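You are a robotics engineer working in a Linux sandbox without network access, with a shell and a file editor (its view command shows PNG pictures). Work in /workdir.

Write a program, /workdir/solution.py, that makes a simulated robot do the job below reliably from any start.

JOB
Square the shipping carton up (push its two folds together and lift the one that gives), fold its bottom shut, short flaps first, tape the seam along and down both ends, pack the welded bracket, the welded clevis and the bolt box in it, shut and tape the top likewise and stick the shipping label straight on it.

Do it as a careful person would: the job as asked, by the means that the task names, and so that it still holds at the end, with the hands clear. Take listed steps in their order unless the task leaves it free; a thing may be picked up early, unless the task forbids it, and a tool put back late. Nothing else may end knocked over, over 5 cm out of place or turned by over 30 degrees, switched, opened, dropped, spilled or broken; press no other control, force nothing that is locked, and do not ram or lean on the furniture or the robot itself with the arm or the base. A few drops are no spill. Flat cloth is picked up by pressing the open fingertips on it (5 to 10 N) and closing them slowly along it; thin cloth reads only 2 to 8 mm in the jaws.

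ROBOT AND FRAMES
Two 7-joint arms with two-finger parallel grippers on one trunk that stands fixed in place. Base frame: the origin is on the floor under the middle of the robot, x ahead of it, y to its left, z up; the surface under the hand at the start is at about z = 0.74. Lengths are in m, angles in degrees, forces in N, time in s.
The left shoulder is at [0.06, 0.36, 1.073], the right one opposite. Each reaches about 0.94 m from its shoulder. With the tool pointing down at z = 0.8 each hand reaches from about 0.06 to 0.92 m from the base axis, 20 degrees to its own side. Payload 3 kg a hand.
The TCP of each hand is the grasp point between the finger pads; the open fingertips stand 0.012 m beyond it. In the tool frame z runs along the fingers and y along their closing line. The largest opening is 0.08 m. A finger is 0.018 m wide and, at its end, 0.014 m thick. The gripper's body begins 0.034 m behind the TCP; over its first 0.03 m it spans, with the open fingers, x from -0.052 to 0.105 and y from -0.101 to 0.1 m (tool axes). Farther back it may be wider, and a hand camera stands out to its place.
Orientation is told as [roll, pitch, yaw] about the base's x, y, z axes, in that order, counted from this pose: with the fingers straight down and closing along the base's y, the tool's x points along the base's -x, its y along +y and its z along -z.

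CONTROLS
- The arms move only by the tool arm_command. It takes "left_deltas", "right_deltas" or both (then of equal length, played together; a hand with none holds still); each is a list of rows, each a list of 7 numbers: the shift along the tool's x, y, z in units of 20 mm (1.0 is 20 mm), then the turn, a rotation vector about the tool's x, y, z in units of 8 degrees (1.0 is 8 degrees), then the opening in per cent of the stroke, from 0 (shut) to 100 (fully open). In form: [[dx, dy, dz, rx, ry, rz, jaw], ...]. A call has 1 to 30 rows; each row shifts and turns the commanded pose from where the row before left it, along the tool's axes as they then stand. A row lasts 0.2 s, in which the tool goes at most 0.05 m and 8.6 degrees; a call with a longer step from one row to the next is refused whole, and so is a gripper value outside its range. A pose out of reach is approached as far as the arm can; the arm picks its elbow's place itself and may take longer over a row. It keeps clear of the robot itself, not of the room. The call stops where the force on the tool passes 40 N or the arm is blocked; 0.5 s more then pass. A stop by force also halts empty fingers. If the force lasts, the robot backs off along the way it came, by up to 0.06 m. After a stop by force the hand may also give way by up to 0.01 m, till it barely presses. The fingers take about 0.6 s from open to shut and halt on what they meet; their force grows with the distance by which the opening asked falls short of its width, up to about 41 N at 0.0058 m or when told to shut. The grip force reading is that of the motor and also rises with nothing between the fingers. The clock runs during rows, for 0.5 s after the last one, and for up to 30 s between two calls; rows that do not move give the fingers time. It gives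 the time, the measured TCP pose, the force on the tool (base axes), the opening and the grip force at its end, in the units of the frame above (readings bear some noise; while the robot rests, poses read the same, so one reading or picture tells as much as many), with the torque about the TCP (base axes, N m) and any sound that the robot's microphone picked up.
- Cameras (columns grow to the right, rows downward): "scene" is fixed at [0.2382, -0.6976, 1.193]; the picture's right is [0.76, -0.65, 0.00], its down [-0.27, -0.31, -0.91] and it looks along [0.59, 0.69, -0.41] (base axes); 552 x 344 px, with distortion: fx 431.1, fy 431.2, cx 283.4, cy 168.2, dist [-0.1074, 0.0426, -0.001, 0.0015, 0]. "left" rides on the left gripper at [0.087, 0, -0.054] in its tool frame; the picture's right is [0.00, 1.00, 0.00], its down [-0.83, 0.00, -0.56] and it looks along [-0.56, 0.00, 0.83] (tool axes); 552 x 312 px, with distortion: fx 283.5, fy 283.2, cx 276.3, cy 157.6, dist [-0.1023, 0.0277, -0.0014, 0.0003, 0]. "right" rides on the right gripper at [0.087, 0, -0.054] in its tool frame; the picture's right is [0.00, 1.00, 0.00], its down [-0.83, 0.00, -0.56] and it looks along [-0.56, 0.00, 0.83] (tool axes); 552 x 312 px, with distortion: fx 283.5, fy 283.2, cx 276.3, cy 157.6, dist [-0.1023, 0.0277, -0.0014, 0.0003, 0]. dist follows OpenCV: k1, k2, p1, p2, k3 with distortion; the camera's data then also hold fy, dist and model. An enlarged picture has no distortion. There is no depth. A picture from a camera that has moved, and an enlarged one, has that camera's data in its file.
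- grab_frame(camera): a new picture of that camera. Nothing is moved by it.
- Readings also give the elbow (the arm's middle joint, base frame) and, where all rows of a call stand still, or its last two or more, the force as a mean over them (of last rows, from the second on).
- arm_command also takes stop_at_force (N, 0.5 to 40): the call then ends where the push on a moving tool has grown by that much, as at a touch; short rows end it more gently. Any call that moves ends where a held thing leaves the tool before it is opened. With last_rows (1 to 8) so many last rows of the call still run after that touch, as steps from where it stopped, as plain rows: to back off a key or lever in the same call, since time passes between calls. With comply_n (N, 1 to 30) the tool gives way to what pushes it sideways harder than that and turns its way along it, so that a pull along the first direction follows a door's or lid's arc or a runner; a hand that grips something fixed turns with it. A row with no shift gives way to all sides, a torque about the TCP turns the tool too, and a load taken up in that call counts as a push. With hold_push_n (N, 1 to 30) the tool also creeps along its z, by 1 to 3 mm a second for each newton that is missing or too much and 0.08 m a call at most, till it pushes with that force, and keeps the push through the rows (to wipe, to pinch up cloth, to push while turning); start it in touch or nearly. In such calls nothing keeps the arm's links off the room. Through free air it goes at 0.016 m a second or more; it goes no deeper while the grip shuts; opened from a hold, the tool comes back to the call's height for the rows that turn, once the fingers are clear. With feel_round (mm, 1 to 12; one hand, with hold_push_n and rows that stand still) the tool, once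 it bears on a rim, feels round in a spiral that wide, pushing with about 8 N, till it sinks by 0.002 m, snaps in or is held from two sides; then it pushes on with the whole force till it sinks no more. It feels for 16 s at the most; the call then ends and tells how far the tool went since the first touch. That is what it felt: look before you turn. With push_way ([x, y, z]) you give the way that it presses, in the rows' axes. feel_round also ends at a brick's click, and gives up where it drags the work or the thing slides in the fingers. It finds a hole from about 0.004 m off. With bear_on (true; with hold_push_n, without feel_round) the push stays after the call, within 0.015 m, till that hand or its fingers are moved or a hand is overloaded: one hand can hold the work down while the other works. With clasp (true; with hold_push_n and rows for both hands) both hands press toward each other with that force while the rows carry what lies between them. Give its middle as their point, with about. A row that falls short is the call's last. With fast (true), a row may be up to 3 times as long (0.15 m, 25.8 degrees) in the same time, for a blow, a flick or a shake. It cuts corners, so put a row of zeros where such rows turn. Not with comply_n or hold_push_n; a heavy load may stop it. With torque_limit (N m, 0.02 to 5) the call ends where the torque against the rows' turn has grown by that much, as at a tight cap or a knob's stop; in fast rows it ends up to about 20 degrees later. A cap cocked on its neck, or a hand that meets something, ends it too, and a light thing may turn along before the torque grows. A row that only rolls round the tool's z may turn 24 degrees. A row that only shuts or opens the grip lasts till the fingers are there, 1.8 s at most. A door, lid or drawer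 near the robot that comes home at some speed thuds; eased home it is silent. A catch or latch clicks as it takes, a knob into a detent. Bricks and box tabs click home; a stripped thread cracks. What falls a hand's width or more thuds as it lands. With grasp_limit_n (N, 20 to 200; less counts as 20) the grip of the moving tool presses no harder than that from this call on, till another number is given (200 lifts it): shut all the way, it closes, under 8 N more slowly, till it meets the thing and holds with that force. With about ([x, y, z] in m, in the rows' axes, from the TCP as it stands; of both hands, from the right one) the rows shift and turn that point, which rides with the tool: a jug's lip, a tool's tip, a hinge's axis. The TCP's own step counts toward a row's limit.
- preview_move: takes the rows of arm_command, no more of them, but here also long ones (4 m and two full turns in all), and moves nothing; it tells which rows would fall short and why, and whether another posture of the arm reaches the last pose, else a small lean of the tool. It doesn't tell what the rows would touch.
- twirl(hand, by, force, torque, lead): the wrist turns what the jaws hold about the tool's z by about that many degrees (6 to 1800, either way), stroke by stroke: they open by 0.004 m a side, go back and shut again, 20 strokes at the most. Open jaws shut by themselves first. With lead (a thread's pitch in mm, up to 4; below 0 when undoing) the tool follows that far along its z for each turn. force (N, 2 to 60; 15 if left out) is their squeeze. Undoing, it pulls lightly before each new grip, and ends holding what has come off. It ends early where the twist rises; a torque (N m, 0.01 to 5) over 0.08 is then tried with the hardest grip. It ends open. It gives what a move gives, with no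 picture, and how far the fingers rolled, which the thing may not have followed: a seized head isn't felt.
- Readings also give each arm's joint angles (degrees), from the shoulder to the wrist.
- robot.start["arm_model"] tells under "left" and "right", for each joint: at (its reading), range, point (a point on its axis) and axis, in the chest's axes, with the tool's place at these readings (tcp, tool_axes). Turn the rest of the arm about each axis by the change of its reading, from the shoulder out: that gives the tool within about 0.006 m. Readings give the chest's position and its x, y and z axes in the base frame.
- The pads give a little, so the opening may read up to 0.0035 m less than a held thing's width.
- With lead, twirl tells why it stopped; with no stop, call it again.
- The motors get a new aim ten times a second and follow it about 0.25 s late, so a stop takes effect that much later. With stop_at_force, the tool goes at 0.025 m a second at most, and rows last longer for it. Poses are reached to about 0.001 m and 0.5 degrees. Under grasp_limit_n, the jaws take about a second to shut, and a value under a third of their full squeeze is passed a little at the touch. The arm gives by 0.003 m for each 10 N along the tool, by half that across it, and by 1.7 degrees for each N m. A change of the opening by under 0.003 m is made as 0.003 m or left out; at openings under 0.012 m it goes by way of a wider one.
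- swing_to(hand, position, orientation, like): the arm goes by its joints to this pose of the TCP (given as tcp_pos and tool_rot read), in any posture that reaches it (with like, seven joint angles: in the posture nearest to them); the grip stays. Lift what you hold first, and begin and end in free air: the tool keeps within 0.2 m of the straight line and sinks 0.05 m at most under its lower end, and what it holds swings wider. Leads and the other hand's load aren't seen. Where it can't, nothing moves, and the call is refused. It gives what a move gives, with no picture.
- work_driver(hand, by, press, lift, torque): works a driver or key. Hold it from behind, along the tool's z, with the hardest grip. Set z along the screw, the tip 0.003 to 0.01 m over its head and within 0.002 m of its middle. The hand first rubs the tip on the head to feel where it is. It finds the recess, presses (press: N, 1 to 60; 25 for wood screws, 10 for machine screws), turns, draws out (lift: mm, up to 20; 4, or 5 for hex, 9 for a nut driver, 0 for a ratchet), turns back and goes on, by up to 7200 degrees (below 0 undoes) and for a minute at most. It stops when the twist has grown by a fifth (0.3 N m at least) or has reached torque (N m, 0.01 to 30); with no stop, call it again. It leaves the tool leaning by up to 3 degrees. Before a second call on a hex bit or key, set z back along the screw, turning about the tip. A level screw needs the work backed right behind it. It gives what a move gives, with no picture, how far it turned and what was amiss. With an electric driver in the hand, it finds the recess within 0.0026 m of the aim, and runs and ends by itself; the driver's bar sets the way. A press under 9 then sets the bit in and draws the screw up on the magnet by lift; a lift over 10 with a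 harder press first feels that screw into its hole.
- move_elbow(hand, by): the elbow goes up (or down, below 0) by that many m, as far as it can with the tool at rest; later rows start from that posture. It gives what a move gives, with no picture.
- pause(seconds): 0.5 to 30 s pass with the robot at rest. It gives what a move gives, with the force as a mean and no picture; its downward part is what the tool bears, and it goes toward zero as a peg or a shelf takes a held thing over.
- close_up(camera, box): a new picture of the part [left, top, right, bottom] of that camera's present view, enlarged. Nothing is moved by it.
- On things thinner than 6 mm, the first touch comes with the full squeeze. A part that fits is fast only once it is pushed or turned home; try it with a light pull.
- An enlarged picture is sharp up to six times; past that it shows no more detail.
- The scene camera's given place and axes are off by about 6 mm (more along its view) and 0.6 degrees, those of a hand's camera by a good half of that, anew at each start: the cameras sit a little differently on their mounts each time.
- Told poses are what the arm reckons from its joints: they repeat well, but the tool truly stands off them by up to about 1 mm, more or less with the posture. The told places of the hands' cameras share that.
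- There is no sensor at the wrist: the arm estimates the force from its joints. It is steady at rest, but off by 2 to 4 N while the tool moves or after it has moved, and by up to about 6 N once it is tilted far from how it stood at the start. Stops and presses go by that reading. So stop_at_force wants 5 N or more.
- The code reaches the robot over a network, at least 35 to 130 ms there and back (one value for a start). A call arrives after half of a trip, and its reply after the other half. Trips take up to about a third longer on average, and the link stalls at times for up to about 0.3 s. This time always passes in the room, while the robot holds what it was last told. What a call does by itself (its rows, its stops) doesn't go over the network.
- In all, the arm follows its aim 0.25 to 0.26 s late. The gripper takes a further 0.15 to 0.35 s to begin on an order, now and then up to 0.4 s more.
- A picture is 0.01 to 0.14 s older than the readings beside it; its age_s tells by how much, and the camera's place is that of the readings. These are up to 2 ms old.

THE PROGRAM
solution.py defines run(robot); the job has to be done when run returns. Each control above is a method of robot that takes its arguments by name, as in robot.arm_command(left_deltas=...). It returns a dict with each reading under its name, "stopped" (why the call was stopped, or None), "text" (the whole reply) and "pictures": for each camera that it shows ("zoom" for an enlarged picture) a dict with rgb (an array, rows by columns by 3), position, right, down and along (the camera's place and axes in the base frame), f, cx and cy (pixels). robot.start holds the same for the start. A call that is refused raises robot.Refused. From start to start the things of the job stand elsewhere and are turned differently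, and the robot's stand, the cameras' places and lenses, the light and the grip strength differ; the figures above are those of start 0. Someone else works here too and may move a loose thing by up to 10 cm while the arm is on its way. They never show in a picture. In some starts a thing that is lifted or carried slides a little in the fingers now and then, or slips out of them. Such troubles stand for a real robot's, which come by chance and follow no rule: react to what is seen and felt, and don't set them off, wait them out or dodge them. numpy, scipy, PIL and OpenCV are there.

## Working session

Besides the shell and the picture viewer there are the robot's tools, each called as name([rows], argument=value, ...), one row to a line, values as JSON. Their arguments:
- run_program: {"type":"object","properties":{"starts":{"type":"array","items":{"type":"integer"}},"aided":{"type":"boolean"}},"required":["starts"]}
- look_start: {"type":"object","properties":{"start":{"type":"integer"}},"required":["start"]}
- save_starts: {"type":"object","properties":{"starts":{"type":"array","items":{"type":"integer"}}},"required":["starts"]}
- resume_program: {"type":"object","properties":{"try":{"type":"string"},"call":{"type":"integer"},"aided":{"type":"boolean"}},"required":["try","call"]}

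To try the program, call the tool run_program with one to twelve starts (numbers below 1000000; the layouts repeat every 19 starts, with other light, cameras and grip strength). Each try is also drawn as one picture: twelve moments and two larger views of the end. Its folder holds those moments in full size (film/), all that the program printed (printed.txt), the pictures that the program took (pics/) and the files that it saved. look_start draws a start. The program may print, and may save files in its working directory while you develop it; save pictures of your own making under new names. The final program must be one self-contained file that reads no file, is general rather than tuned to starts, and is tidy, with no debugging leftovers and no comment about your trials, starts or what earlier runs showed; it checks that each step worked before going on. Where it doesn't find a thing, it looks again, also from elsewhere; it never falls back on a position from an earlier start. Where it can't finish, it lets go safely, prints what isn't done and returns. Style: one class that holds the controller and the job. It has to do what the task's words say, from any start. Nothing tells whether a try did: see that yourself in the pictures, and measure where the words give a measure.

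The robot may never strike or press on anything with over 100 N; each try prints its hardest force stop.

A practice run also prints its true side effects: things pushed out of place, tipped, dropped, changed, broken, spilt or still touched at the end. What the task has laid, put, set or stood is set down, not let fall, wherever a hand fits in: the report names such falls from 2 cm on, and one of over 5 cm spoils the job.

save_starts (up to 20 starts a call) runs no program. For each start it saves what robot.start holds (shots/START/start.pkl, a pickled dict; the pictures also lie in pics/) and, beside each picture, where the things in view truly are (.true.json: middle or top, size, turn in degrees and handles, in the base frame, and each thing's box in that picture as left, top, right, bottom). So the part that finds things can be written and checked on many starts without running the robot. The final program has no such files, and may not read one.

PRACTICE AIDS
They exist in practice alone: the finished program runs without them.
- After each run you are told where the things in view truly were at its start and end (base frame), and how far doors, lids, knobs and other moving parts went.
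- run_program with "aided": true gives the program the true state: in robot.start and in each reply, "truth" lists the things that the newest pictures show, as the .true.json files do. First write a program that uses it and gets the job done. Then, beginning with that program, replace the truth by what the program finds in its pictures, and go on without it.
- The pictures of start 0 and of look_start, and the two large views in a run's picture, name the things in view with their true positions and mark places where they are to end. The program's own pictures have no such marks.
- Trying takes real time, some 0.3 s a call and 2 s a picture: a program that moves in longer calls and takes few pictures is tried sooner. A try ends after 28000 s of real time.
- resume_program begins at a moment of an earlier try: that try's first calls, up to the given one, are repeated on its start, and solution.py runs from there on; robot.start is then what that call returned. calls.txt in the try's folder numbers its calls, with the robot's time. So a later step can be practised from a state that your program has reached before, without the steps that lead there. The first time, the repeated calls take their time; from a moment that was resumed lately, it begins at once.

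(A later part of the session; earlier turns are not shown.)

```bash
cd /workdir; cat src/d_find* src/e_parts*; cat dev/cfg.sh dev/build.sh dev/lg.sh dev/lg2.sh dev/sum.sh dev/code.sh
```

```text
    # ------------------------------------------------------------------ finding

    def scan(self):
        """Views of the whole work top, a pair at a time."""
        for left, right, azimuth in ((0.12, -0.4, 180), (-0.02, -0.62, 160), (0.3, -0.15, 200), (0.12, -0.4, 130)):
            yield self.look(left=((0.72, left), azimuth, 22, 0.45), right=((0.72, right), 360 - azimuth, 22, 0.45))

    def find(self, name, side):
        """Looks for a thing where it was last seen, and then everywhere; notes its place."""
        if name != "gun":
            self.rest(OTHER[side])
        for _ in range(3):
            if name in self.places:
                x, y, heading = self.places[name]
                wish = {"gun": ((x - 0.02, y, TABLE + 0.03), 260 + wrap(heading, 180), 20, 0.26 if self.gun_home is None else 0.42),
                        "feeder": ((x, y, TABLE + 0.07), 180 + heading, 35, 0.25)}.get(name, ((x, y), 180, 20, 0.28))
                place = self.spot(self.look(**{side: wish}), name)
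                if place is not None:
                    self.places[name] = place
                    if np.hypot(place[0] - x, place[1] - y) < 0.03:
                        return place
                    continue
            self.places[name] = self.find_anywhere(name, lambda views: self.spot(views, name))
        raise RuntimeError(f"the {name} can't be made out")

    def find_anywhere(self, name, spot):
        for views in self.scan():
            place = spot(views)
            if place is not None:
                return place
        raise RuntimeError(f"the {name} isn't to be seen")

    def view_lying(self):
        x, y = self.places["carton"][:2]
        return self.look(left=((x, y + 0.13), 90, 35, 0.4), right=((x, y - 0.08), 290, 30, 0.38))

    def find_lying(self):
        """Notes the place and the shear of the carton while it lies on a long wall."""
        for _ in range(2):
            views = self.view_lying()
            x, y, heading, _ = self.places["carton"]
            guesses = [(x + dx, y + dy, heading, shear) for dx in (-0.06, 0, 0.06) for dy in (-0.06, 0, 0.06)
                       for shear in (2, 25, 50, 80)]
            place, match = self.search(views, "card", lying_carton, [self.places["carton"], *guesses], (0.04, 0.04, 10, 15))
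            if match > 0.6:
                self.places["carton"] = place
                return place
            self.places["carton"] = self.find_anywhere("carton", self.spot_flat)
        raise RuntimeError("the lying carton can't be made out")

    def standing_carton(self, values):
        """The upright carton; values are x, y, heading, shear and the upper flaps' angles (far, left, near, right)."""
        return placed(carton_shape(values[3], values[4:], 0 if self.level == ON_FLAPS else 90), values, self.level)

    def view_standing(self, slant, sides):
        return self.look(**{side: (self.at(0, 0, -0.03), 190 - 90 * SIGN[side] + slant, 45, 0.4) for side in sides})

    def find_standing(self, *stands, sides=SIGN):
        """Notes the place of the upright carton; stands are likely angles of its (short, long) flaps. Gives the flaps' angles."""
        x, y, heading = self.places["carton"][:3]
        views = []
        for slant, reach in ((0, 1), (35, 1), (-35, 3)):
            views += self.view_standing(slant, sides)
            steps = range(-reach, reach + 1)
            guesses = [(x + 0.05 * east, y + 0.05 * north, heading + 20 * turned, 90, *stand, *stand)
                       for stand in stands for east in steps for north in steps for turned in steps]
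            values, match = self.search(views, "card", self.standing_carton, guesses, (0.03, 0.03, 10, 4, 15, 15, 15, 15))
            if match > 0.65 and len(views) > 1:
                self.places["carton"] = values[:4]
                return values[4:]
        raise RuntimeError("the upright carton can't be made out")

    def at(self, x, y, h=0.0):
        """The point x along the upright carton, y to its left and h over its long hinges."""
        east, north, heading = self.places["carton"][:3]
        return np.array([east, north, self.level + LONG_HINGE + h]) + way(heading) * x + way(heading + 90) * y

    @property
    def heading(self):
        return self.places["carton"][2]

    def survey(self):
        """Finds the work top's edges and all things, and learns from the flat carton how the cameras sit."""
        views = next(self.scan())
        self.front_edge = self.table_edge(views, way(0), np.arange(0.44, 0.62, 0.002), np.arange(-0.5, 0.25, 0.01))
        self.left_edge = -self.table_edge(views, way(-90), np.arange(-0.58, -0.15, 0.002), np.arange(0.58, 0.86, 0.01))
        flat = self.spot_flat(views)
        self.places["carton"] = self.find_anywhere("carton", self.spot_flat) if flat is None else flat
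        views += self.view_lying()
        values, match = self.fit(views, "card", lying_carton, self.places["carton"], (0.03, 0.03, 5, 0.05), calibrate=True)
        if match > 0.6:
            self.places["carton"], self.mount["left"], self.mount["right"] = values[:4], values[4:10], values[10:]
        for name in ("gun", "feeder", *PARTS):
            place = self.spot(views, name)
            if place is None:
                self.find(name, "right" if name == "gun" else "left")
            else:
                self.places[name] = place
        gun, feeder = (np.vstack(placed(BOUNDS[name], self.places[name]))[:, 1] for name in ("gun", "feeder"))
        self.midway = (gun.max() + feeder.min()) / 2

    # ------------------------------------------------------------------ handling the parts

    def clearance(self, points, but):
        """How far the points keep from the bounding boxes of all things but one."""
        gap = 1.0
        for name, place in self.places.items():
            if name != but:
                local = (points - [place[0], place[1], TABLE]) @ turn(UP, place[2])
                for solid in BOUNDS.get(name) or CARTON_BOUNDS[self.level]:
                    gap = min(gap, np.maximum(solid.min(axis=0) - local, local - solid.max(axis=0)).max(axis=1).min())
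        return gap

    def opening(self, name):
        return 0.04 if name == "gun" else 0.08 if name in self.tipped else PARTS[name][0] + 0.026

    def room(self, side, pose, name):
        """The clearance of a hand that is opened for the named part, at that pose and on its way there."""
        if not self.reaches(side, pose, 0.004):
            return -1.0
        points = hand_points(pose, self.opening(name))
        return min(points[:, 2].min() - TABLE, *(self.clearance(points + UP * height, name) for height in (0, 0.04, 0.08)))

    def grasps(self, name, place, packing):
        """Poses that hold a part across its width, the plainest first; for packing, those from which it hangs low enough."""
        _, deep, shallow = PARTS[name]
        if name in self.tipped:
            ways = [(0, 0.772, 0, askew, 0) for askew in (0, 15, -15, 90)]
        elif not packing:
            slide = 0.006 if name == "clevis" else 0.02
            ways = [(lean, height, aside, askew, cant) for askew, cant in ((0, 0), (12, 0), (-12, 0), (0, 9), (0, -9))
                    for aside in (0, slide, -slide) for lean in (0, 20, -20, 35)
                    for height in (deep, shallow - (abs(lean) + abs(cant)) / 3000)]
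        else:
            ways = [(30, 0.778, 0.025, 0, 0), (-30, 0.778, -0.025, 0, 0)] if name == "bolt box" else [(0, shallow, 0, 0, 0)]
        return [(np.array([*place[:2], height]) + way(azimuth) * aside, turn(way(azimuth), cant) @ hand(azimuth + askew, lean))
                for lean, height, aside, askew, cant in ways for azimuth in 180 + wrap(place[2], 180) + np.array([0, 180])]

    def best_grasp(self, side, name, place, packing):
        """The first grasp with ample room, else the one with the most; None if there is no room."""
        best, most = None, 0.0015
        for pose in self.grasps(name, place, packing):
            gap = self.room(side, pose, name)
            if gap > most:
                best, most = pose, gap
            if gap > 0.009:
                break
        return best

    def pick(self, side, name, packing):
        """Takes a part up after a last look from close above it; gives the grasp, or None if there is none now."""
        for _ in range(5):
            pose = self.best_grasp(side, name, self.places[name], packing)
            if pose is None:
                return None
            self.jaw[side] = 100
            self.travel({side: raised(pose, 0.11)}, 0.98)
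            before, tipped, place = self.places[name], name in self.tipped, self.spot([self.shoot(side)], name)
            self.places[name] = self.find(name, side) if place is None else place
            if place is None or np.hypot(*(place - before)[:2]) > 0.012 or tipped != (name in self.tipped):
                continue
            spin = turn(UP, np.clip(wrap(place[2] - before[2], 180), -15, 15))
            pose = spin @ (pose[0] - [*before[:2], 0]) + [*place[:2], 0], spin @ pose[1]
            self.go(side, raised(pose, 0.06), jaw=self.opening(name) / 0.0008)
            if not self.go(side, pose, stop_at_force=12):
                width = self.grip(side, 0)
                if width > 0.003 if tipped else abs(width - PARTS[name][0] + 0.001) < 0.004:
                    self.carried = side, name, pose
                    self.shift(side, UP * 0.03, step=0.01)
                    return pose
            self.grip(side, self.opening(name) / 0.0008)
            self.shift(side, UP * 0.1)
        raise RuntimeError(f"the {name} can't be gripped")

    def carry_height(self, name, start, end):
        """The least height of the TCP at which the hand and the part in it pass over all things between two poses."""
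        bulk = np.vstack([disc(0, 0, 0.055, [TABLE - start[0][2]]), *(hand_points((0, pose[1]), 0.04)[::5] for pose in (start, end))])
        points = (np.linspace(start[0], end[0], 12)[:, None] + bulk).reshape(-1, 3)
        return start[0][2] + next((lift for lift in (0.03, 0.06, 0.1) if self.clearance(points + UP * lift, name) > 0.012), 0.19)

    def free_spot(self, side, name, grasp, least_y):
        """A roomy place left of least_y where this hand can put the part, best one that the right hand can pack it from."""
        place, choices = self.places[name], []
        spin = turn(UP, wrap(200 - bearing(grasp[1][:, 0])))
        heading = wrap(place[2] + bearing(spin[:, 0]), 180)
        for x in np.arange(self.front_edge + 0.045, 0.86, 0.025):
            for y in np.arange(least_y, self.left_edge - 0.04, 0.02):
                pose = spin @ (grasp[0] - [*place[:2], 0]) + [x, y, 0], spin @ grasp[1]
                if self.reaches(side, pose, 0.015):
                    space = self.clearance(np.array([[x, y, TABLE]]), name)
                    handy = any(self.reaches("right", each, 0.015) for each in self.grasps(name, (x, y, heading), True))
                    bonus = handy * (0.05 if self.level == ON_BOTTOM else 0.012)
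                    choices.append((min(space, 0.075) + bonus + 0.002 * y - 0.002 * x, pose, (x, y, heading)))
        for _, pose, spot in sorted(choices, key=lambda choice: -choice[0]):
            if self.room(side, pose, name) > 0.003 and (self.level != ON_BOTTOM or self.best_grasp("right", name, spot, True)):
                return pose, np.array(spot)
        return None

    def relay(self, name, least_y):
        """Moves a part to a free spot left of least_y."""
        for side in SIGN:
            grasp = self.best_grasp(side, name, self.places[name], False)
            if grasp is None or self.free_spot(side, name, grasp, least_y) is None:
                continue
            self.rest(OTHER[side])
            grasp = self.pick(side, name, False)
            if grasp is not None:
                pose, spot = self.free_spot(side, name, grasp, least_y) or (grasp, self.places[name])
                self.travel({side: raised(pose, 0.03)}, self.carry_height(name, grasp, pose), step=0.035)
                self.places[name] = spot
                self.set_down(pose)
                return
        raise RuntimeError(f"no hand can move the {name}")

    def clear_parts(self, least_y):
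        """Moves the parts that are in the way of the work on the carton, as far as a hand gets at them."""
        def clear(place):
            return place[0] > 0.79 or place[1] > least_y - (0.06 if place[0] > self.front_edge + 0.15 else 0.01)

        for name in sorted(PARTS, key=lambda name: -self.places[name][1]):
            if not clear(self.places[name]):
                with suppress(RuntimeError):
                    self.repeat(lambda: self.relay(name, least_y), lambda: clear(self.find(name, "left")))

#!/bin/bash
# cfg.sh first last [rundir] : writes cfg, builds, prints the call to resume from
cd /workdir
if [ -n "$3" ]; then d=$(ls -d runs/$3* | head -1); echo "{\"first\":$1,\"last\":$2,\"state\":\"/workdir/$d/state$1.pkl\"}" > out/cfg.json; python3 -c "import pickle;print('$d call',pickle.load(open('$d/state$1.pkl','rb'))['n'])"; else echo "{\"first\":$1,\"last\":$2}" > out/cfg.json; fi
dev/build.sh
#!/bin/bash
# build.sh [final] ; dev builds read the experiment (def exp) from dev/exp.py
cd /workdir; cat src/[a-z]_*.py > solution.py
[ "$1" = final ] || cat dev/hook.py dev/exp.py >> solution.py
python3 -m py_compile solution.py
#!/bin/bash
# lg.sh rundir [from-pattern] : log without pictures and joint angles
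d=$(ls -d /workdir/runs/$1* | head -1); sed -n "/${2:-.}/,\$p" $d/log.txt | grep -v "^#[0-9]* pic\|^  File\|^    [a-z~]\|^  *[~^]" | sed 's/ q[-0-9,]*//g' | cut -c1-${W:-190}
#!/bin/bash
# lg2.sh rundir : terse log
d=$(ls -d /workdir/runs/$1* | head -1); sed -n "/${2:-.}/,\$p" $d/log.txt | grep -v "^#[0-9]* pic\|^  File\|^    [a-z~]\|^  *[~^]\|^     truth\|^Traceback\|^$\|\(look\|rest\)/travel [^!]*$\| rest [LR]" | sed "s/ q[-0-9,]*//g; s/'red tape gun', //; s/; the commanded.*//; s/ L \[.*//; s/  */ /g" | cut -c1-${W:-170}
#!/bin/bash
# sum.sh runprefix : steps, troubles and checks of each try
for d in /workdir/runs/$1*; do echo "#### $(basename $d) grip $(grep -o 'g[0-9][0-9]' $d/log.txt | sort | tail -1) | $(grep '^====' $d/log.txt | sed 's/==== step \([0-9]\).*after call \([0-9]*\).*/\1:\2/; s/==== end after call/end/' | tr '\n' ' ')"
grep "!! [^hL]\|!! heard.*\(stop\|thud\|leant\)\|Error\|REFUSED\|>> \(taped\|packed\).*False\|^  ##" $d/log.txt | grep -v "set_down.*changed by\|flip.*changed by" | sed 's/ q[-0-9,]*//g; s/; the commanded.*//' | cut -c1-${W:-210} | head -${N:-14}; done
#!/bin/bash
# code.sh stateN rundir <<code
cd /workdir; cat > out/code.py; d=$(ls -d runs/$2* | head -1); echo "{\"code\":\"/workdir/out/code.py\",\"state\":\"/workdir/$d/state$1.pkl\"}" > out/cfg.json; python3 -c "import pickle;print('$d call',pickle.load(open('$d/state$1.pkl','rb'))['n'])"; dev/build.sh
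```

```bash
cd /workdir; W=200 dev/lg.sh 098_start237 "step 7" | grep -v "look/travel\|rest/travel\|truth" | head -120
```

```text
==== step 7 tape the top after call 400 {'carton': [0.671, -0.273, -9.008, 92.476], 'gun': [0.749, -0.603, 10.142], 'feeder': [0.821, -0.012, 0.344]} 0.526 0.35199999999999976
  >> find_standing ((90, 90),) [ 0.67   -0.273  -8.8854 93.1992] [ 90.     102.3684  92.1863  90.3613] match 0.99
#407 827 grip_handle/travel R 719,-622,830 F-2,-2,-1 w79.4
#408 830 take_gun/grip_handle R 719,-622,770 F-0,0,3 w79.4
#409 832 grip_handle/grip R 719,-622,770 F-1,-0,3 w22.0g20
#410 833 tape_once/take_gun R 718,-622,799 F-0,-2,-6 w22.0g20
#411 838 tape_once/draw_tape R 827,-297,978 F1,-1,-8 w22.0g20
#412 839 tape_once/draw_tape R 819,-296,978 F1,-1,-7 w22.0g20
#413 844 draw_tape/tape_far_end_twisting R 804,-295,1034 F-1,-1,-7 w22.0g20 !! heard: rip, rip
#414 846 tape_once/draw_tape R 792,-293,1058 F2,-1,-6 w22.0g20
#415 847 tape_once/draw_tape R 792,-293,1051 F-0,-0,-6 w22.0g20
#416 848 draw_tape/press R 792,-293,1048 F0,-1,-4 w22.0g19
#417 849 draw_tape/press R 792,-293,1047 F0,-1,2 w22.0g20 !! heard: rip
#418 850 draw_tape/press R 792,-293,1047 F0,-1,4 w22.0g20
#419 853 tape_once/draw_tape R 689,-276,1048 F4,-1,6 w22.0g20 !! heard: rip, rip
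#420 855 tape_once/draw_tape L 600,-263,884 F-2,-0,-1 w35.9
#421 857 tape_once/draw_tape L 679,-222,889 F-2,-7,-0 w79.4 !! heard: rip
#422 859 tape_once/draw_tape L 680,-222,860 F-1,-5,3 w79.4
#423 860 draw_tape/press L 680,-222,860 F-5,-2,10 w79.6
#424 861 draw_tape/press L 680,-222,859 F-7,-1,14 w79.6
#425 862 draw_tape/press L 680,-222,859 F-6,-0,16 w79.6
#426 865 tape_once/draw_tape R 568,-257,1048 F4,-2,7 w22.0g20 !! heard: rip, rip, rip
#427 872 tape_once/draw_tape R 400,-231,958 F-0,-1,-3 w22.0g20 !! heard: rip
#428 874 draw_tape/tape_end R 404,-232,956 F-2,-3,0 w22.0g20
#429 876 draw_tape/tape_end R 404,-232,938 F-1,-1,2 w23.2g20
#430 879 draw_tape/tape_end R 404,-232,924 F-5,-0,5 w23.9g20
#431 881 draw_tape/tape_end R 404,-231,910 F-6,-1,6 w25.5g20
#432 882 tape_once/draw_tape R 402,-231,909 F0,-0,-7 w24.7g20
#433 885 draw_tape/cut_tape R 441,-237,940 F-1,-1,-7 w24.7g20
#434 886 draw_tape/cut_tape R 451,-239,943 F-1,-2,-6 w24.7g19
#435 887 draw_tape/cut_tape R 447,-238,947 F1,-1,-7 w24.5g20
#436 888 draw_tape/cut_tape R 460,-240,949 F-3,-1,-8 w24.5g20
#437 890 draw_tape/cut_tape R 440,-236,941 F1,-1,-7 w24.5g20
#438 892 draw_tape/cut_tape R 456,-239,945 F-1,-1,-8 w24.5g20
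#439 893 draw_tape/cut_tape R 455,-239,952 F-0,-0,-7 w24.5g20
#440 894 draw_tape/cut_tape R 469,-242,955 F-2,-2,-7 w24.5g20
#441 897 tape_once/draw_tape R 481,-244,1054 F-0,-1,-8 w22.0g20
#442 902 tape_once/return_gun R 720,-623,819 F-1,-1,-5 w22.0g20 !! heard: snap
#443 903 return_gun/set_down R 720,-622,781 F-1,0,-5 w22.0g20
#444 904 return_gun/set_down R 720,-622,768 F0,-1,-2 w22.0g20
#445 906 set_down/grip R 720,-622,769 F0,-1,1 w48.1
#446 907 return_gun/set_down R 720,-622,867 F-0,-1,-2 w48.1
#447 908 repeat/tape_once L 680,-222,929 F-2,-6,-0 w79.4
  >> find_standing ((90, 90), (90, 35)) [ 0.6827 -0.2727 -7.0786 92.3738] [85.5567 95.1276 89.8482 81.6289] match 0.92
#455 921 taped/rest L 500,500,1070 F-2,-2,1 w79.4
  >> taped () False
  >> find_standing ((87, 35), (90, 90)) [ 0.6827 -0.2726 -7.243  92.5959] [86.084  95.038  88.8193 85.874 ] match 0.91
#463 939 catch_longs/travel L 693,-182,908 F-3,-4,1 w79.4 R 673,-364,909 F0,-1,-2 w48.1
#464 943 tape_once/catch_longs L 685,-238,867 F-2,-5,4 w79.4 R 680,-307,869 F-0,-2,-1 w48.1
#465 944 tape_once/hold_longs L 685,-240,859 F-1,-4,6 w79.6 R 681,-306,859 F1,0,3 w48.1
#466 945 hold_longs/press R 681,-306,859 F-0,0,7 w48.3
#467 946 hold_longs/press R 681,-306,859 F-2,0,9 w48.3
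#468 948 tape_once/hold_longs L 690,-196,903 F-1,-6,1 w79.4
#469 949 tape_once/hold_longs L 691,-190,926 F-3,-6,1 w0.0g16
#470 954 tape_once/hold_longs L 612,-249,862 F-2,0,1 w0.0g16
#471 956 tape_once/hold_longs L 608,-265,861 F-1,-1,-0 w35.9
#472 957 hold_longs/press L 608,-265,859 F-2,0,6 w36.1
#473 958 hold_longs/press L 608,-265,859 F-3,1,9 w36.1
#474 958 hold_longs/press L 608,-265,859 F-3,2,10 w36.1
#475 960 tape_once/hold_longs R 680,-326,955 F1,-1,-3 w48.1
  >> find_standing ((90, 90),) [ 0.6826 -0.272  -6.9276 92.8945] [ 90.     102.1825  91.0231  90.0072] match 0.98
#482 973 grip_handle/travel R 713,-622,828 F-2,-0,-2 w80.0
#483 976 take_gun/grip_handle R 712,-622,770 F0,-1,2 w80.0
#484 978 grip_handle/grip R 712,-622,770 F-2,-2,3 w22.0g20
#485 978 tape_once/take_gun R 712,-622,798 F-1,-1,-6 w22.0g20
#486 984 tape_once/draw_tape R 839,-290,977 F0,-1,-8 w22.0g20
#487 984 tape_once/draw_tape R 833,-290,978 F2,-2,-7 w22.0g20
#488 989 draw_tape/tape_far_end_twisting R 818,-290,1034 F0,-2,-7 w22.0g19 !! heard: rip, rip
#489 992 tape_once/draw_tape R 805,-288,1059 F1,-1,-7 w22.0g20
#490 993 tape_once/draw_tape R 804,-288,1051 F1,-1,-5 w22.0g20
#491 994 draw_tape/press R 805,-288,1048 F0,-1,-5 w22.0g20
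#492 995 draw_tape/press R 805,-288,1046 F1,-1,2 w22.0g20 !! heard: rip
#493 996 draw_tape/press R 805,-288,1046 F1,-1,4 w22.0g20
#494 999 tape_once/draw_tape R 701,-275,1047 F3,-1,3 w22.0g20 !! heard: rip, rip
#495 1000 tape_once/draw_tape L 608,-265,883 F-1,-2,-3 w35.9 !! heard: rip
#496 1003 tape_once/draw_tape L 686,-221,890 F-1,-5,1 w80.0
#497 1004 tape_once/draw_tape L 686,-221,859 F-3,-5,4 w80.0
#498 1005 draw_tape/press L 686,-221,859 F-6,-5,12 w80.0
#499 1006 draw_tape/press L 686,-221,859 F-6,-5,14 w80.0
#500 1007 draw_tape/press L 686,-221,859 F-5,-4,16 w80.0
#501 1010 tape_once/draw_tape R 580,-261,1047 F5,-2,5 w22.0g20 !! heard: rip, rip, rip
#502 1017 tape_once/draw_tape R 411,-240,957 F0,-1,-6 w22.0g20 !! heard: rip
#503 1019 draw_tape/tape_end R 415,-241,954 F1,-2,-8 w23.4g20 !! heard: rip
#504 1022 draw_tape/tape_end R 416,-240,935 F2,-3,-6 w23.6g20 !! heard: rip
#505 1024 draw_tape/tape_end R 416,-241,921 F2,-1,-6 w23.6g20 !! heard: snap, rip
#506 1026 draw_tape/tape_end R 416,-241,907 F1,-1,-6 w23.8g20 !! heard: rip
#507 1027 tape_once/draw_tape R 412,-240,909 F2,-3,-8 w23.8g20
#508 1030 draw_tape/cut_tape R 451,-245,940 F-1,-1,-8 w23.6g20
#509 1031 draw_tape/cut_tape R 461,-246,942 F-5,-1,-6 w23.6g20
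#510 1032 draw_tape/cut_tape R 459,-245,946 F1,-1,-7 w23.6g20
#511 1034 draw_tape/cut_tape R 468,-246,950 F-9,-1,-5 w23.6g20
#512 1035 draw_tape/cut_tape R 453,-245,941 F2,-1,-6 w23.6g20
#513 1037 draw_tape/cut_tape R 464,-246,945 F-10,-2,-3 w23.8g20
#514 1038 draw_tape/cut_tape R 466,-246,952 F0,-1,-8 w23.6g19
#515 1039 draw_tape/cut_tape R 477,-248,957 F-10,0,-0 w24.1g20
#516 1042 tape_once/draw_tape R 492,-250,1054 F1,-2,-8 w22.6g20
#517 1048 tape_once/return_gun R 714,-622,818 F-1,0,-4 w22.0g20 !! heard: snap
#518 1049 return_gun/set_down R 713,-622,780 F-0,0,-3 w22.0g20
#519 1050 return_gun/set_down R 714,-622,768 F1,-1,-2 w22.0g20
#520 1051 set_down/grip R 714,-622,769 F-2,-2,1 w48.1
#521 1052 return_gun/set_down R 713,-622,867 F-1,-1,-1 w48.1
#522 1053 repeat/tape_once L 686,-220,930 F-1,-4,-0 w80.0
  >> find_standing ((90, 90), (90, 35)) [ 0.6831 -0.2728 -6.9148 92.4799] [89.1554 95.4221 88.5515 82.2837] match 0.91
  >> taped () True
==== step 8 stick the label on after call 533 {'carton': [0.683, -0.273, -6.915, 92.48], 'gun': [0.749, -0.598, 10.257], 'feeder': [0.821, -0.012, 0.344]} 0.526 0.35199999999999976
#535 1078 label/rest R 500,-500,1070 F0,0,-0 w48.1
#538 1087 take_label/travel L 703,-11,897 F0,0,2 w72.0
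#539 1088 repeat/take_label L 723,-11,836 F-2,1,3 w72.0
#540 1091 repeat/take_label L 772,-10,836 F-2,1,1 w72.0
#541 1092 take_label/grip L 774,-10,838 F0,2,4 w0.4g20
#542 1096 repeat/take_label L 742,-10,956 F-0,-0,-3 w0.4g20
#543 1098 repeat/lay_label L 658,-270,984 F-0,0,1 w0.4g20
#544 1099 repeat/lay_label L 659,-271,933 F-0,0,2 w0.4g19
#545 1103 repeat/lay_label L 641,-268,887 F0,1,3 w0.4g20
#546 1105 repeat/lay_label L 641,-268,880 F-2,3,9 w0.4g20
#547 1106 lay_label/press L 641,-268,879 F-2,3,10 w0.4g20
#548 1106 lay_label/press L 641,-268,879 F-3,4,12 w0.4g20
#549 1108 lay_label/grip L 641,-268,880 F-1,0,1 w10.4
#550 1110 repeat/lay_label L 621,-266,902 F-1,-0,0 w10.3
#551 1112 repeat/lay_label L 591,-265,962 F-0,-1,1 w10.3
```

```bash
cd /workdir; cat dev/hook.py dev/exp.py; cat src/c_vision.py
```

```text
# ======== development hook (not part of the final program)
import pickle, sys, json, os, traceback, time
np.set_printoptions(precision=4, suppress=True, linewidth=200)
LOG = open('log.txt', 'w')
def log(*a): print(*a, file=LOG, flush=True)
def f1(v, n=1, k=1): return ','.join(f'{x*k:.{n}f}' for x in v)
class Proxy:
    def __init__(s, robot, n=0):
        s.r = robot; s.start = robot.start; s.Refused = robot.Refused; s.n = n; s.truth = {}; s.shots = []; s.job = None
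    def __getattr__(s, name):
        def call(**k):
            st = [f.name for f in traceback.extract_stack()[:-1] if f.name not in ('_run_module_as_main', '_run_code', 'run', 'move', 'go', 'go_both', 'shift', '<module>', '<listcomp>', '<dictcomp>', '<lambda>', 'wrapped', 'attempt', 'exp')]
            try: r = getattr(s.r, name)(**k)
            except s.Refused as e: log('REFUSED', name, e); raise
            s.n += 1
            if name == 'grab_frame':
                s.truth = {t['name']: t for t in r.get('truth', [])}
                s.shots.append((s.n, k['camera'], {a: b for a, b in s.job.state.items() if a not in ('pictures', 'text', 'arm_model', 'truth')}, r['pictures'][k['camera']], s.truth, st[-3:]))
                log(f"#{s.n} pic{len(s.shots)-1} {k['camera']}")
            else:
                notes = [l[:170] for l in r['text'].split('\n') if not l.startswith(('left_', 'right_', 'time_s', 'chest', 'left joints', 'right joints', 'stops so far')) and l.strip()]
                out = f"#{s.n} {r['time_s']:.0f} {'/'.join(st[-2:])}"
                for h in SIGN:
                    if h + '_deltas' in k or k.get('hand') == h:
                        out += f" {h[0].upper()} {f1(r[h+'_tcp_pos'],0,1e3)} F{f1(r[h+'_force'],0)} w{r[h+'_width']*1e3:.1f}{'g%.0f' % r[h+'_gripper_force'] if r[h+'_gripper_force'] > 5 else ''} q{f1(r[h+'_joint angles'],0)}"
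                log(out, *(['!!', *notes] if notes else []))
            return r
        return call
    def save(s):
        sh = [(n, c, st, {**p, 'rgb': cv2.imencode('.png', p['rgb'])[1]}, t, w) for n, c, st, p, t, w in s.shots]
        pickle.dump({'shots': sh, 'grey': s.job.grey, 'mount': s.job.mount}, open('shots.pkl', 'wb'))
NAMES = {'bracket': 'welded bracket', 'clevis': 'welded clevis', 'bolt box': 'bolt box', 'feeder': 'label feeder', 'gun': 'red tape gun', 'label': 'shipping label'}
def run(robot):
    cfg = json.load(open('/workdir/out/cfg.json'))
    saved = pickle.load(open(cfg['state'], 'rb')) if cfg.get('state') else None
    px = Proxy(robot, saved['n'] if saved else 0); job = Packer(px); px.job = job
    if saved: job.__dict__.update(saved["vars"]); job.tipped = job.tipped or {}
    try: exp(job, px, cfg)
    except Exception: log(traceback.format_exc()); print(traceback.format_exc().strip().split("\n")[-1][:100])
    finally: px.save()
def exp(j, px, cfg):
    def watch(name):
        f = getattr(j, name)
        def wrapped(*a, **k):
            r = f(*a, **k)
            show = lambda v: None if v is None else np.round(v, 4)
            if name in ('find_lying', 'find_standing'):
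                log('  >>', name, a, show(j.places['carton']), show(r) if name == 'find_standing' else '', 'match %.2f' % j.last_match)
                t = px.truth.get('shipping carton')
                if t: log('     truth', t['centre'], t['yaw'], t.get('tilt'), {k[16:].replace(' flap', ''): v['now'] for k, v in px.truth.items() if 'now' in v and 'carton' in k})
            elif name == 'search': j.last_match = r[1]
            elif name in ('taped', 'packed'): log('  >>', name, a, r)
            elif name == 'spot':
                t = px.truth.get(NAMES[a[1]]); log('  >> spot', a[1], show(r), 'match %.2f' % j.last_match, 'truth', t and (t['centre'], t['yaw'], t.get('tilt')))
            return r
        setattr(j, name, wrapped)
    for name in ('find_lying', 'find_standing', 'search', 'spot', 'taped', 'packed'): watch(name)
    lg = j.let_go
    def let_go(): log('  !! LET GO', traceback.format_exc()[-400:]); lg()
    j.let_go = let_go
    def T(tag, *names, cam='scene', pic=False, at=None, size=.3):
        r = px.r.grab_frame(camera=cam); px.n += 1; tr = {t['name']: t for t in r.get('truth', [])}; t = tr.get('shipping carton')
        log('  T', tag, t and (t['centre'], t['yaw'], t.get('tilt')), {k[16:].replace(' flap', ''): v['now'] for k, v in tr.items() if 'now' in v and any(n in k for n in names)}, [(k, v['centre'], v.get('yaw'), v.get('tilt')) for k, v in tr.items() if 'now' not in v and 'centre' in v and any(n in k for n in names)], 'L', j.state['left_force'], 'R', j.state['right_force'])
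        p = r['pictures'][cam]
        if at is not None:
            v = np.column_stack([p['right'], p['down'], p['along']]).T @ (at - p['position']); x = v[:2] / v[2]; x = x * (1 - .1 * x @ x); u, w = p['f'] * x[0] + p['cx'], p['f'] * x[1] + p['cy']; hw = p['f'] * size / v[2] / 2; H = p['rgb'].shape[0]; hh = hw * H / 552
            p = px.r.close_up(camera=cam, box=[int(max(0, u - hw)), int(max(0, w - hh)), int(min(552, u + hw)), int(min(H, w + hh))])['pictures']['zoom']; px.n += 1
        if pic or at is not None: cv2.imwrite(f'v_{tag}.png', p['rgb'][..., ::-1])
    j.T = T
    if cfg.get('code'):
        j.aim = {s: j.pose(s) if np.linalg.norm(j.pose(s)[0] - j.aim[s][0]) > .012 else j.aim[s] for s in SIGN}
        exec(open(cfg['code']).read(), {**globals(), 'j': j, 'self': j, 'px': px, 'T': T}); return
    steps = j.steps()
    for i in range(cfg.get('first', 0), cfg.get('last', 99) + 1):
        if i >= len(steps): break
        pickle.dump({'n': px.n, 'vars': {k: v for k, v in j.__dict__.items() if k not in ('robot', 'state') and not callable(v)}}, open(f'state{i}.pkl', 'wb'))
        log(f'==== step {i} {steps[i][0]} after call {px.n}', {k: np.round(v, 3).tolist() for k, v in j.places.items()}, j.front_edge, j.left_edge)
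        steps[i][1]()
    pickle.dump({'n': px.n, 'vars': {k: v for k, v in j.__dict__.items() if k not in ('robot', 'state') and not callable(v)}}, open(f'state{i+1}.pkl', 'wb'))
    log('==== end after call', px.n)
    j.rest('left', 'right')
    # ------------------------------------------------------------------ seeing

    def shoot(self, side):
        """A new picture of that hand's camera: undistorted, as tint and light, with the hands masked out."""
        picture = self.robot.grab_frame(camera=side)["pictures"][side]
        lens = np.array([[picture["f"], 0, picture["cx"]], [0, picture.get("fy", picture["f"]), picture["cy"]], [0, 0, 1]])
        rgb = cv2.undistort(np.asarray(picture["rgb"], np.float32), lens, np.array(picture.get("dist", [0.0] * 5)))
        rgb = cv2.GaussianBlur(rgb, (0, 0), 0.8) + 4
        light = rgb[..., 1]
        tint = np.log(rgb[..., ::2] / light[..., None])
        if side not in self.grey:
            table = (light > np.median(light)) & (np.abs(tint - [0.03, -0.07]).max(axis=2) < 0.16)
            self.grey[side] = np.median(tint[table], axis=0), np.median(light[table])
        view = {"side": side, "lens": lens, "origin": np.array(picture["position"]),
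                "axes": np.column_stack([picture["right"], picture["down"], picture["along"]]),
                "tint": tint - self.grey[side][0], "light": light / self.grey[side][1]}
        hands = []
        for each in SIGN:
            position, rotation = self.pose(each)
            solids = hand_shape(self.state[each + "_width"])[:2 if each == side else None]
            hands += [solid @ rotation.T + position for solid in solids]
        view["open"] = cv2.dilate(self.paint(view, hands), np.ones((13, 13))) == 0
        return view

    def camera(self, view, mount=None):
        """The true place and axes of a view's camera; mount is its shift and turn on the hand."""
        mount = self.mount[view["side"]] if mount is None else mount
        return view["origin"] + view["axes"] @ mount[:3], view["axes"] @ Rotation.from_rotvec(mount[3:]).as_matrix()

    def project(self, view, points, mount=None):
        origin, frame = self.camera(view, mount)
        local = (points - origin) @ frame @ view["lens"].T
        return local[..., :2] / np.maximum(local[..., 2:], 0.02)

    def ground(self, view, pixel, height):
        """The point at that height which shows in this pixel."""
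        origin, frame = self.camera(view)
        ray = frame @ np.linalg.solve(view["lens"], [pixel[0], pixel[1], 1.0])
        return origin + ray * (height - origin[2]) / min(ray[2], -1e-3)

    def paint(self, view, solids):
        """The pixels that the solids cover."""
        canvas = np.zeros(view["light"].shape, np.uint8)
        origin, frame = self.camera(view)
        for solid in solids:
            if ((solid - origin) @ frame[:, 2]).min() > 0.005:
                hull = cv2.convexHull((self.project(view, solid) * 8).astype(np.int32))
                cv2.fillConvexPoly(canvas, hull, 1, shift=3)
        return canvas

    def sample(self, view, image, points):
        """The image's values at these points of the room; nan where they are out of sight."""
        pixels = self.project(view, points).astype(np.float32).reshape(-1, points.shape[-2], 2)
        image = np.where(view["open"], image, np.nan).astype(np.float32)
        return cv2.remap(image, pixels, None, cv2.INTER_LINEAR, borderValue=np.nan).reshape(points.shape[:-1])

    def colour(self, view, name):
        """How much each pixel looks like the named thing, from 0 to 1."""
        if name not in view:
            tint, light = view["tint"], view["light"]
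            if name == "feeder":
                share = (0.9 - light) / 0.5 * (np.abs(cv2.blur(tint, (3, 3)) - [-0.08, 0.19]).max(axis=2) < 0.14)
            elif name == "label":
                share = cv2.morphologyEx((light - 0.3) / 0.6 * (tint[..., 1] > -0.1), cv2.MORPH_CLOSE, np.ones((5, 5)))
            else:
                r, b = TINTS[name]
                size = np.hypot(r, b)
                along, aside = tint @ [r / size, b / size], tint @ [b / size, -r / size]
                share = along / size * (np.abs(aside) < 0.08 + 0.25 * along)
            share = np.clip(share, 0, 1).astype(np.float32)
            if name not in ("card", "tape", "label"):
                inside = np.zeros(share.shape, np.uint8)
                for outline in self.blobs(share * view["open"]):
                    cv2.fillPoly(inside, [cv2.convexHull(outline) if name in ("bolt box", "feeder") else outline], 1)
                share = np.maximum(share, cv2.erode(inside, np.ones((5, 5))))
            view[name] = share
        return view[name]

    @staticmethod
    def blobs(share):
        outlines = cv2.findContours((share > 0.5).astype(np.uint8), cv2.RETR_EXTERNAL, cv2.CHAIN_APPROX_SIMPLE)[0]
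        return sorted((o for o in outlines if cv2.contourArea(o) > 80), key=cv2.contourArea, reverse=True)

    def cover(self, views, name, solids):
        """Pixels of the solids that show the colour, less those that don't."""
        return sum(((2 * self.colour(view, name) - 1) * view["open"])[self.paint(view, solids) > 0].sum() for view in views)

    @staticmethod
    def silhouette(pixels, sizes):
        """Points along the outer outline of projected solids, as weights on their corners, with outward normals."""
        hulls = []
        for start, size in zip(np.cumsum([0] + sizes), sizes):
            first = start + cv2.convexHull(pixels[start:start + size].astype(np.float32), returnPoints=False).ravel()
            second = np.roll(first, -1)
            step = pixels[second] - pixels[first]
            length = np.linalg.norm(step, axis=1) + 1e-9
            normal = step[:, ::-1] * [1, -1] / length[:, None]
            hulls.append((first, second, length, normal))
        first, second, length, normal = (np.concatenate(part) for part in zip(*hulls))
        counts = np.minimum(np.round(length / 4), 150).astype(int)
        edge = np.repeat(np.arange(len(first)), counts)
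        share = (np.arange(len(edge)) - np.repeat(np.cumsum(counts) - counts, counts) + 0.5) / counts[edge]
        weights = np.zeros((len(edge), len(pixels)))
        weights[np.arange(len(edge)), first[edge]] = 1 - share
        weights[np.arange(len(edge)), second[edge]] = share
        beyond = weights @ pixels + 0.4 * normal[edge]
        outer = np.ones(len(edge), bool)
        for corners, _, _, normals in hulls:
            outer &= (beyond @ normals.T - (pixels[corners] * normals).sum(axis=1)).max(axis=1) > 0
        return weights[outer], normal[edge][outer]

    def edges(self, view, name, points, normals, reach):
        """For each outline point: is it in sight, how far out the colour ends, and how clear that edge is."""
        offsets = np.arange(-reach - 3, reach + 4)
        grid = (points[:, None] + normals[:, None] * offsets[:, None]).astype(np.float32)
        profile = cv2.remap(self.colour(view, name), grid, None, cv2.INTER_LINEAR)
        free = cv2.remap(view["open"].astype(np.float32), grid, None, cv2.INTER_NEAREST)
        windows = np.lib.stride_tricks.sliding_window_view(profile, 7, axis=1)
        fall = windows @ [0.2, 0.4, 0.4, 0, -0.4, -0.4, -0.2] * free[:, :-6] * free[:, 6:]
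        best = (fall * np.exp(-0.5 * (offsets[3:-3] / reach) ** 2)).argmax(axis=1)
        rows = np.arange(len(points))
        window = windows[rows, best]
        high, low = window[:, :3].max(axis=1), window[:, 4:].min(axis=1)
        fine = np.clip((window[:, 1:6] - low[:, None]) / (high - low + 1e-3)[:, None], 0, 1).sum(axis=1) - 2.5
        return free[:, reach] * free[:, reach + 6] > 0, best - reach + fine, fall[rows, best]

    def fit(self, views, name, model, guess, spread, calibrate=False):
        """The model's values that lay its outline on the colour's edges, and the share of the outline that matches."""
        count = len(guess)
        if calibrate:
            guess, spread = [*guess, *np.zeros(12)], [*spread, *np.tile([0.004] * 3 + [0.006] * 3, 2)]
        guess, spread = np.array(guess, float), np.array(spread, float)
        values, match = guess.copy(), 0.0
        for reach in (20, 12, 8, 5, 3, 3):
            trials = values + np.vstack([0 * spread, np.diag(spread) * 0.01])
            shapes = [model(trial[:count]) for trial in trials]
            matrix, target, seen, hits = [np.eye(len(values))], [(guess - values) / spread], 0, 0
            for view in views:
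                at = count + 6 * (view["side"] == "right")
                pixels = np.array([self.project(view, np.vstack(shape), trial[at:at + 6] if calibrate else None)
                                   for shape, trial in zip(shapes, trials)])
                weights, normals = self.silhouette(pixels[0], [len(solid) for solid in shapes[0]])
                if not len(weights):
                    continue
                visible, miss, clear = self.edges(view, name, weights @ pixels[0], normals, reach)
                good = visible & (clear > 0.35)
                trust = 0.4 * good / np.sqrt(1 + (3 * miss / reach) ** 2)
                slopes = ((weights @ (pixels[1:] - pixels[0])) * normals).sum(axis=2).T / 0.01
                matrix.append(slopes * trust[:, None])
                target.append(miss * trust)
                seen, hits = seen + visible.sum(), hits + (good & (np.abs(miss) < 2)).sum()
            values = values + spread * np.linalg.lstsq(np.vstack(matrix), np.concatenate(target), rcond=None)[0]
            match = hits / max(seen, 25)
        return values, match

    def search(self, views, name, model, guesses, spread, keep=3):
        """Fits the few guesses that cover the colour best; gives the best fit."""
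        guesses = sorted(guesses, key=lambda guess: -self.cover(views, name, model(guess)))[:keep]
        fits = [self.fit(views, name, model, guess, spread) for guess in guesses]
        return max(fits, key=lambda found: found[1] * max(self.cover(views, name, model(found[0])), 1), default=(None, 0.0))

    def spots(self, views, name, height, farthest=1.0):
        """Where the colour's larger blobs lie on the work top."""
        found = []
        for view in views:
            for outline in self.blobs(self.colour(view, name) * view["open"])[:6]:
                moments = cv2.moments(outline)
                point = self.ground(view, (moments["m10"] / moments["m00"], moments["m01"] / moments["m00"]), height)
                if 0.45 < point[0] < farthest and -0.9 < point[1] < self.left_edge + 0.02:
                    found.append(point)
        return found

    def spot(self, views, name):
        """The place (x, y, heading) of a part, the gun or the feeder in these views, or None."""
        middle, headings = {"gun": ((0.035, 0.009, 0.056), range(-180, 180, 10)),
                            "feeder": ((0.03, 0, 0.05), range(-40, 41, 20))}.get(name, ((0, 0, 0.018), range(0, 180, 15)))
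        guesses = [(*(point - turn(UP, heading) @ middle)[:2], heading)
                   for point in self.spots(views, name, TABLE + middle[2]) for heading in headings]
        place, match = self.search(views, name, lambda p: placed(SHAPES[name], p), guesses, (0.03, 0.03, 20))
        self.tipped.pop(name, None)
        if name in PARTS and name in self.places and match < 0.68:
            return self.spot_tipped(views, name)
        if name == "gun" and self.gun_home is not None and (match < 0.6 or self.cover(views, name, placed(SHAPES[name][1:], place)) < 0):
            return self.spot_fallen_gun(views)
        return place if match > 0.5 else None

    def spot_tipped(self, views, name):
        """The middle and the long way of a part that shows whole near its last place but doesn't stand upright."""
        for view in views:
            for outline in self.blobs(self.colour(view, name) * view["open"])[:3]:
                points = np.float32([self.ground(view, pixel, TABLE + 0.02)[:2] for pixel in outline[:, 0]])
                middle, size, heading = cv2.minAreaRect(points)
                if 0.04 < max(size) < 0.13 and min(size) > 0.02 and np.hypot(*(middle - self.places[name][:2])) < 0.25:
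                    self.tipped[name] = "fallen over"
                    return np.array([*middle, heading + 90 * (size[0] < size[1])])
        return None

    def spot_fallen_gun(self, views):
        """The place of a gun that lies upturned or stands on edge, told as if it lay hub up with its roll there."""
        def model(values):
            x, y, heading, pitch, roll = values
            solids = [SHAPES["gun"][0], disc(*GUN_ROLL[:2], 0.051, (0.006, 0.054))]
            if roll > 135:  # The side plate hides these ends.
                solids = [np.clip(solid, [-1, least_v, -1], [most_u, 1, 1]) for solid, least_v, most_u in zip(solids, (-1, 0.016), (-0.045, 1))]
            rotation = turn(UP, heading) @ turn(way(-90), pitch) @ turn(way(0), roll)
            return placed([(solid - GUN_ROLL) @ rotation.T for solid in solids], (x, y, 0), TABLE + 0.027 * (1 + abs(sin(roll))))

        def guesses(lie):
            handles = {heading: model((0, 0, heading, *lie))[0].mean(axis=0) for heading in range(-180, 180, 10)}
            return [(*(point - handle)[:2], heading, *lie)
                    for point in self.spots(views, "gun", handles[0][2], 1.15) if point[1] < 0 for heading, handle in handles.items()]

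        for view in views:
            view["gun or tape"] = np.maximum(self.colour(view, "gun"), self.colour(view, "tape"))
        fits = [self.search(views, "gun or tape", model, guesses(lie), (0.03, 0.03, 20, 3, 0.01))
                for lie in ((0, 180), (7, 90), (21, -90), (-5, -90), (-50, -90))]
        fits = [(values, match) for values, match in fits if match > 0.3
                and min(self.cover(views, name, [solid]) for name, solid in zip(("gun", "gun or tape"), model(values))) > 50]
        if not fits:
            return None
        values = max(fits, key=lambda found: found[1] * self.cover(views, "gun or tape", model(found[0])))[0]
        self.tipped["gun"] = "upturned" if values[4] > 135 else "on edge"
        return np.array([*(values[:2] - (turn(UP, values[2]) @ GUN_ROLL)[:2]), values[2]])

    def spot_flat(self, views):
        """The place of the flat carton in these views, or None."""
        guesses = [(point[0], point[1] + shift, heading, 2.0) for point in self.spots(views, "card", TABLE + 0.01)
                   for heading in range(-135, -44, 10) for shift in (-0.04, 0, 0.04)]
        place, match = self.search(views, "card", lying_carton, guesses, (0.05, 0.05, 15, 0.05))
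        return place if match > 0.55 else None

    def table_edge(self, views, inward, offsets, stretch):
        """The offset of the innermost straight line, beside the given stretch, where a bright top begins."""
        lines = offsets[:, None, None] * inward + stretch[:, None] * np.abs(np.cross(UP, inward)) + UP * TABLE
        steps = np.hstack([np.log(self.sample(view, view["light"], lines + inward * 0.007)
                                  / self.sample(view, view["light"], lines - inward * 0.007)) for view in views])
        rise = np.clip(np.nan_to_num(steps), -0.25, 0.25).sum(axis=1) / (np.isfinite(steps).sum(axis=1) + 10)
        rise = np.convolve(rise, np.hanning(9), "same")
        return offsets[(rise > 0.7 * rise.max()) & (rise >= np.roll(rise, 1))][-1]
```

```bash
cd /workdir; for d in runs/094_start*; do echo "$(basename $d) $(grep -o 'g[0-9][0-9]' $d/log.txt | sort | tail -1): $(grep -B1 'draw_tape/press R' $d/log.txt | grep ' R ' | sed 's/ q[-0-9,]*//g' | awk '{split($5,a,","); split($6,f,","); printf "%s%s(%s) ", ($3 ~ /press/ ? "" : "| "), a[3], f[3]}')"; done; W=200 dev/lg.sh 098_start237 "step 3" | grep -v "look/travel\|rest/travel\|truth" | sed -n '5,42p'
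```

```text
094_start229 g34: | 1119(2) 1119(5) 
094_start233 g42: | 1117(-2) 1116(3) 
094_start234 g43: | 1117(-3) 1117(4) | 1045(2) 1045(5) 
094_start235 g34: | 1119(7) 1119(6) 
094_start236 g44: | 1117(-2) 1116(3) 1116(6) 
094_start237 g21: | 1122(2) 1122(4) | 1118(-3) 1118(3) | 1121(3) 1121(3) 1121(5) 
094_start238 g42: | 1119(-1) 1118(4) | 1044(-2) 1043(2) 1043(5) 
094_start239 g24: | 1121(9) 1121(8) 1121(6) | 1047(10) 1047(9) 1047(7) 
094_start240 g34: | 1118(-2) 1118(2) 1118(4) | 1044(-7) 1043(2) 1043(6) 
094_start241 g36: | 1045(3) 1045(5) 
094_start242 g26: | 1121(8) 1121(8) 1121(6) 
094_start243 g25: | 1120(2) 1120(3) 1120(5) | 1045(-2) 1044(2) 1044(4) 
#123 234 grip_handle/grip R 703,-629,768 F-1,-1,2 w22.0g21
#124 235 tape_once/take_gun R 703,-628,798 F-1,-1,-5 w22.0g20
#125 240 tape_once/draw_tape R 821,-291,1049 F1,-1,-6 w22.0g20
#126 241 tape_once/draw_tape R 815,-290,1049 F2,-2,-6 w22.0g21
#127 246 draw_tape/tape_far_end_twisting R 800,-288,1106 F0,-2,-7 w22.0g20 !! heard: rip, rip
#128 248 tape_once/draw_tape R 787,-287,1130 F1,-1,-6 w22.0g21
#129 250 tape_once/draw_tape R 787,-287,1124 F2,-1,-4 w22.0g21 !! heard: rip
#130 251 draw_tape/press R 787,-287,1124 F2,-1,3 w22.0g20
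#131 251 draw_tape/press R 787,-286,1123 F2,-1,4 w22.0g20
#132 255 tape_once/draw_tape R 683,-272,1124 F3,-2,5 w22.0g20 !! heard: rip, rip
#133 256 tape_once/draw_tape L 598,-260,958 F0,-1,0 w35.9
#134 259 tape_once/draw_tape L 674,-218,964 F-2,-4,1 w80.0
#135 260 tape_once/draw_tape L 675,-218,934 F-2,-4,4 w80.0
#136 261 draw_tape/press L 675,-218,934 F-3,-4,10 w80.0
#137 262 draw_tape/press L 675,-218,934 F-4,-4,14 w80.0
#138 263 draw_tape/press L 675,-218,934 F-5,-3,16 w80.0
#139 267 tape_once/draw_tape R 561,-254,1124 F3,-2,6 w22.0g20 !! heard: rip, rip, rip
#140 273 tape_once/draw_tape R 393,-230,1032 F2,-2,-6 w22.0g20
#141 275 draw_tape/tape_end R 397,-230,1029 F2,-2,-5 w23.2g20 !! heard: rip
#142 278 draw_tape/tape_end R 397,-230,1010 F2,-3,-6 w23.2g21
#143 280 draw_tape/tape_end R 398,-231,996 F2,-2,-6 w23.2g20
#144 283 draw_tape/tape_end R 397,-231,981 F1,-2,-6 w23.2g20
#145 284 tape_once/draw_tape R 393,-230,984 F2,-1,-6 w23.2g20
#146 286 draw_tape/cut_tape R 433,-236,1016 F0,-1,-6 w23.2g19
#147 288 draw_tape/cut_tape R 443,-237,1017 F-2,-3,-7 w23.2g20
#148 288 draw_tape/cut_tape R 441,-237,1022 F1,-2,-6 w23.2g20
#149 290 draw_tape/cut_tape R 451,-237,1025 F-8,-1,-2 w23.2g19
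#150 291 draw_tape/cut_tape R 434,-236,1016 F2,-2,-5 w23.2g19
#151 293 draw_tape/cut_tape R 447,-236,1020 F-7,-1,-4 w23.2g20
#152 294 draw_tape/cut_tape R 448,-237,1027 F0,-2,-7 w23.2g20
#153 296 draw_tape/cut_tape R 460,-238,1031 F-9,-2,0 w23.6g20
#154 299 tape_once/draw_tape R 474,-241,1129 F1,-1,-6 w22.4g20
#155 304 tape_once/return_gun R 703,-629,818 F-0,-0,-4 w22.0g20 !! heard: snap
#156 306 return_gun/set_down R 703,-629,780 F-1,0,-3 w22.0g20
#157 307 return_gun/set_down R 703,-629,769 F-1,-0,0 w22.0g20
#158 308 set_down/grip R 703,-629,767 F-0,-0,1 w48.1
#159 309 return_gun/set_down R 704,-629,866 F-0,0,-1 w48.1
#160 310 repeat/tape_once L 675,-218,1005 F-1,-4,0 w80.0
```

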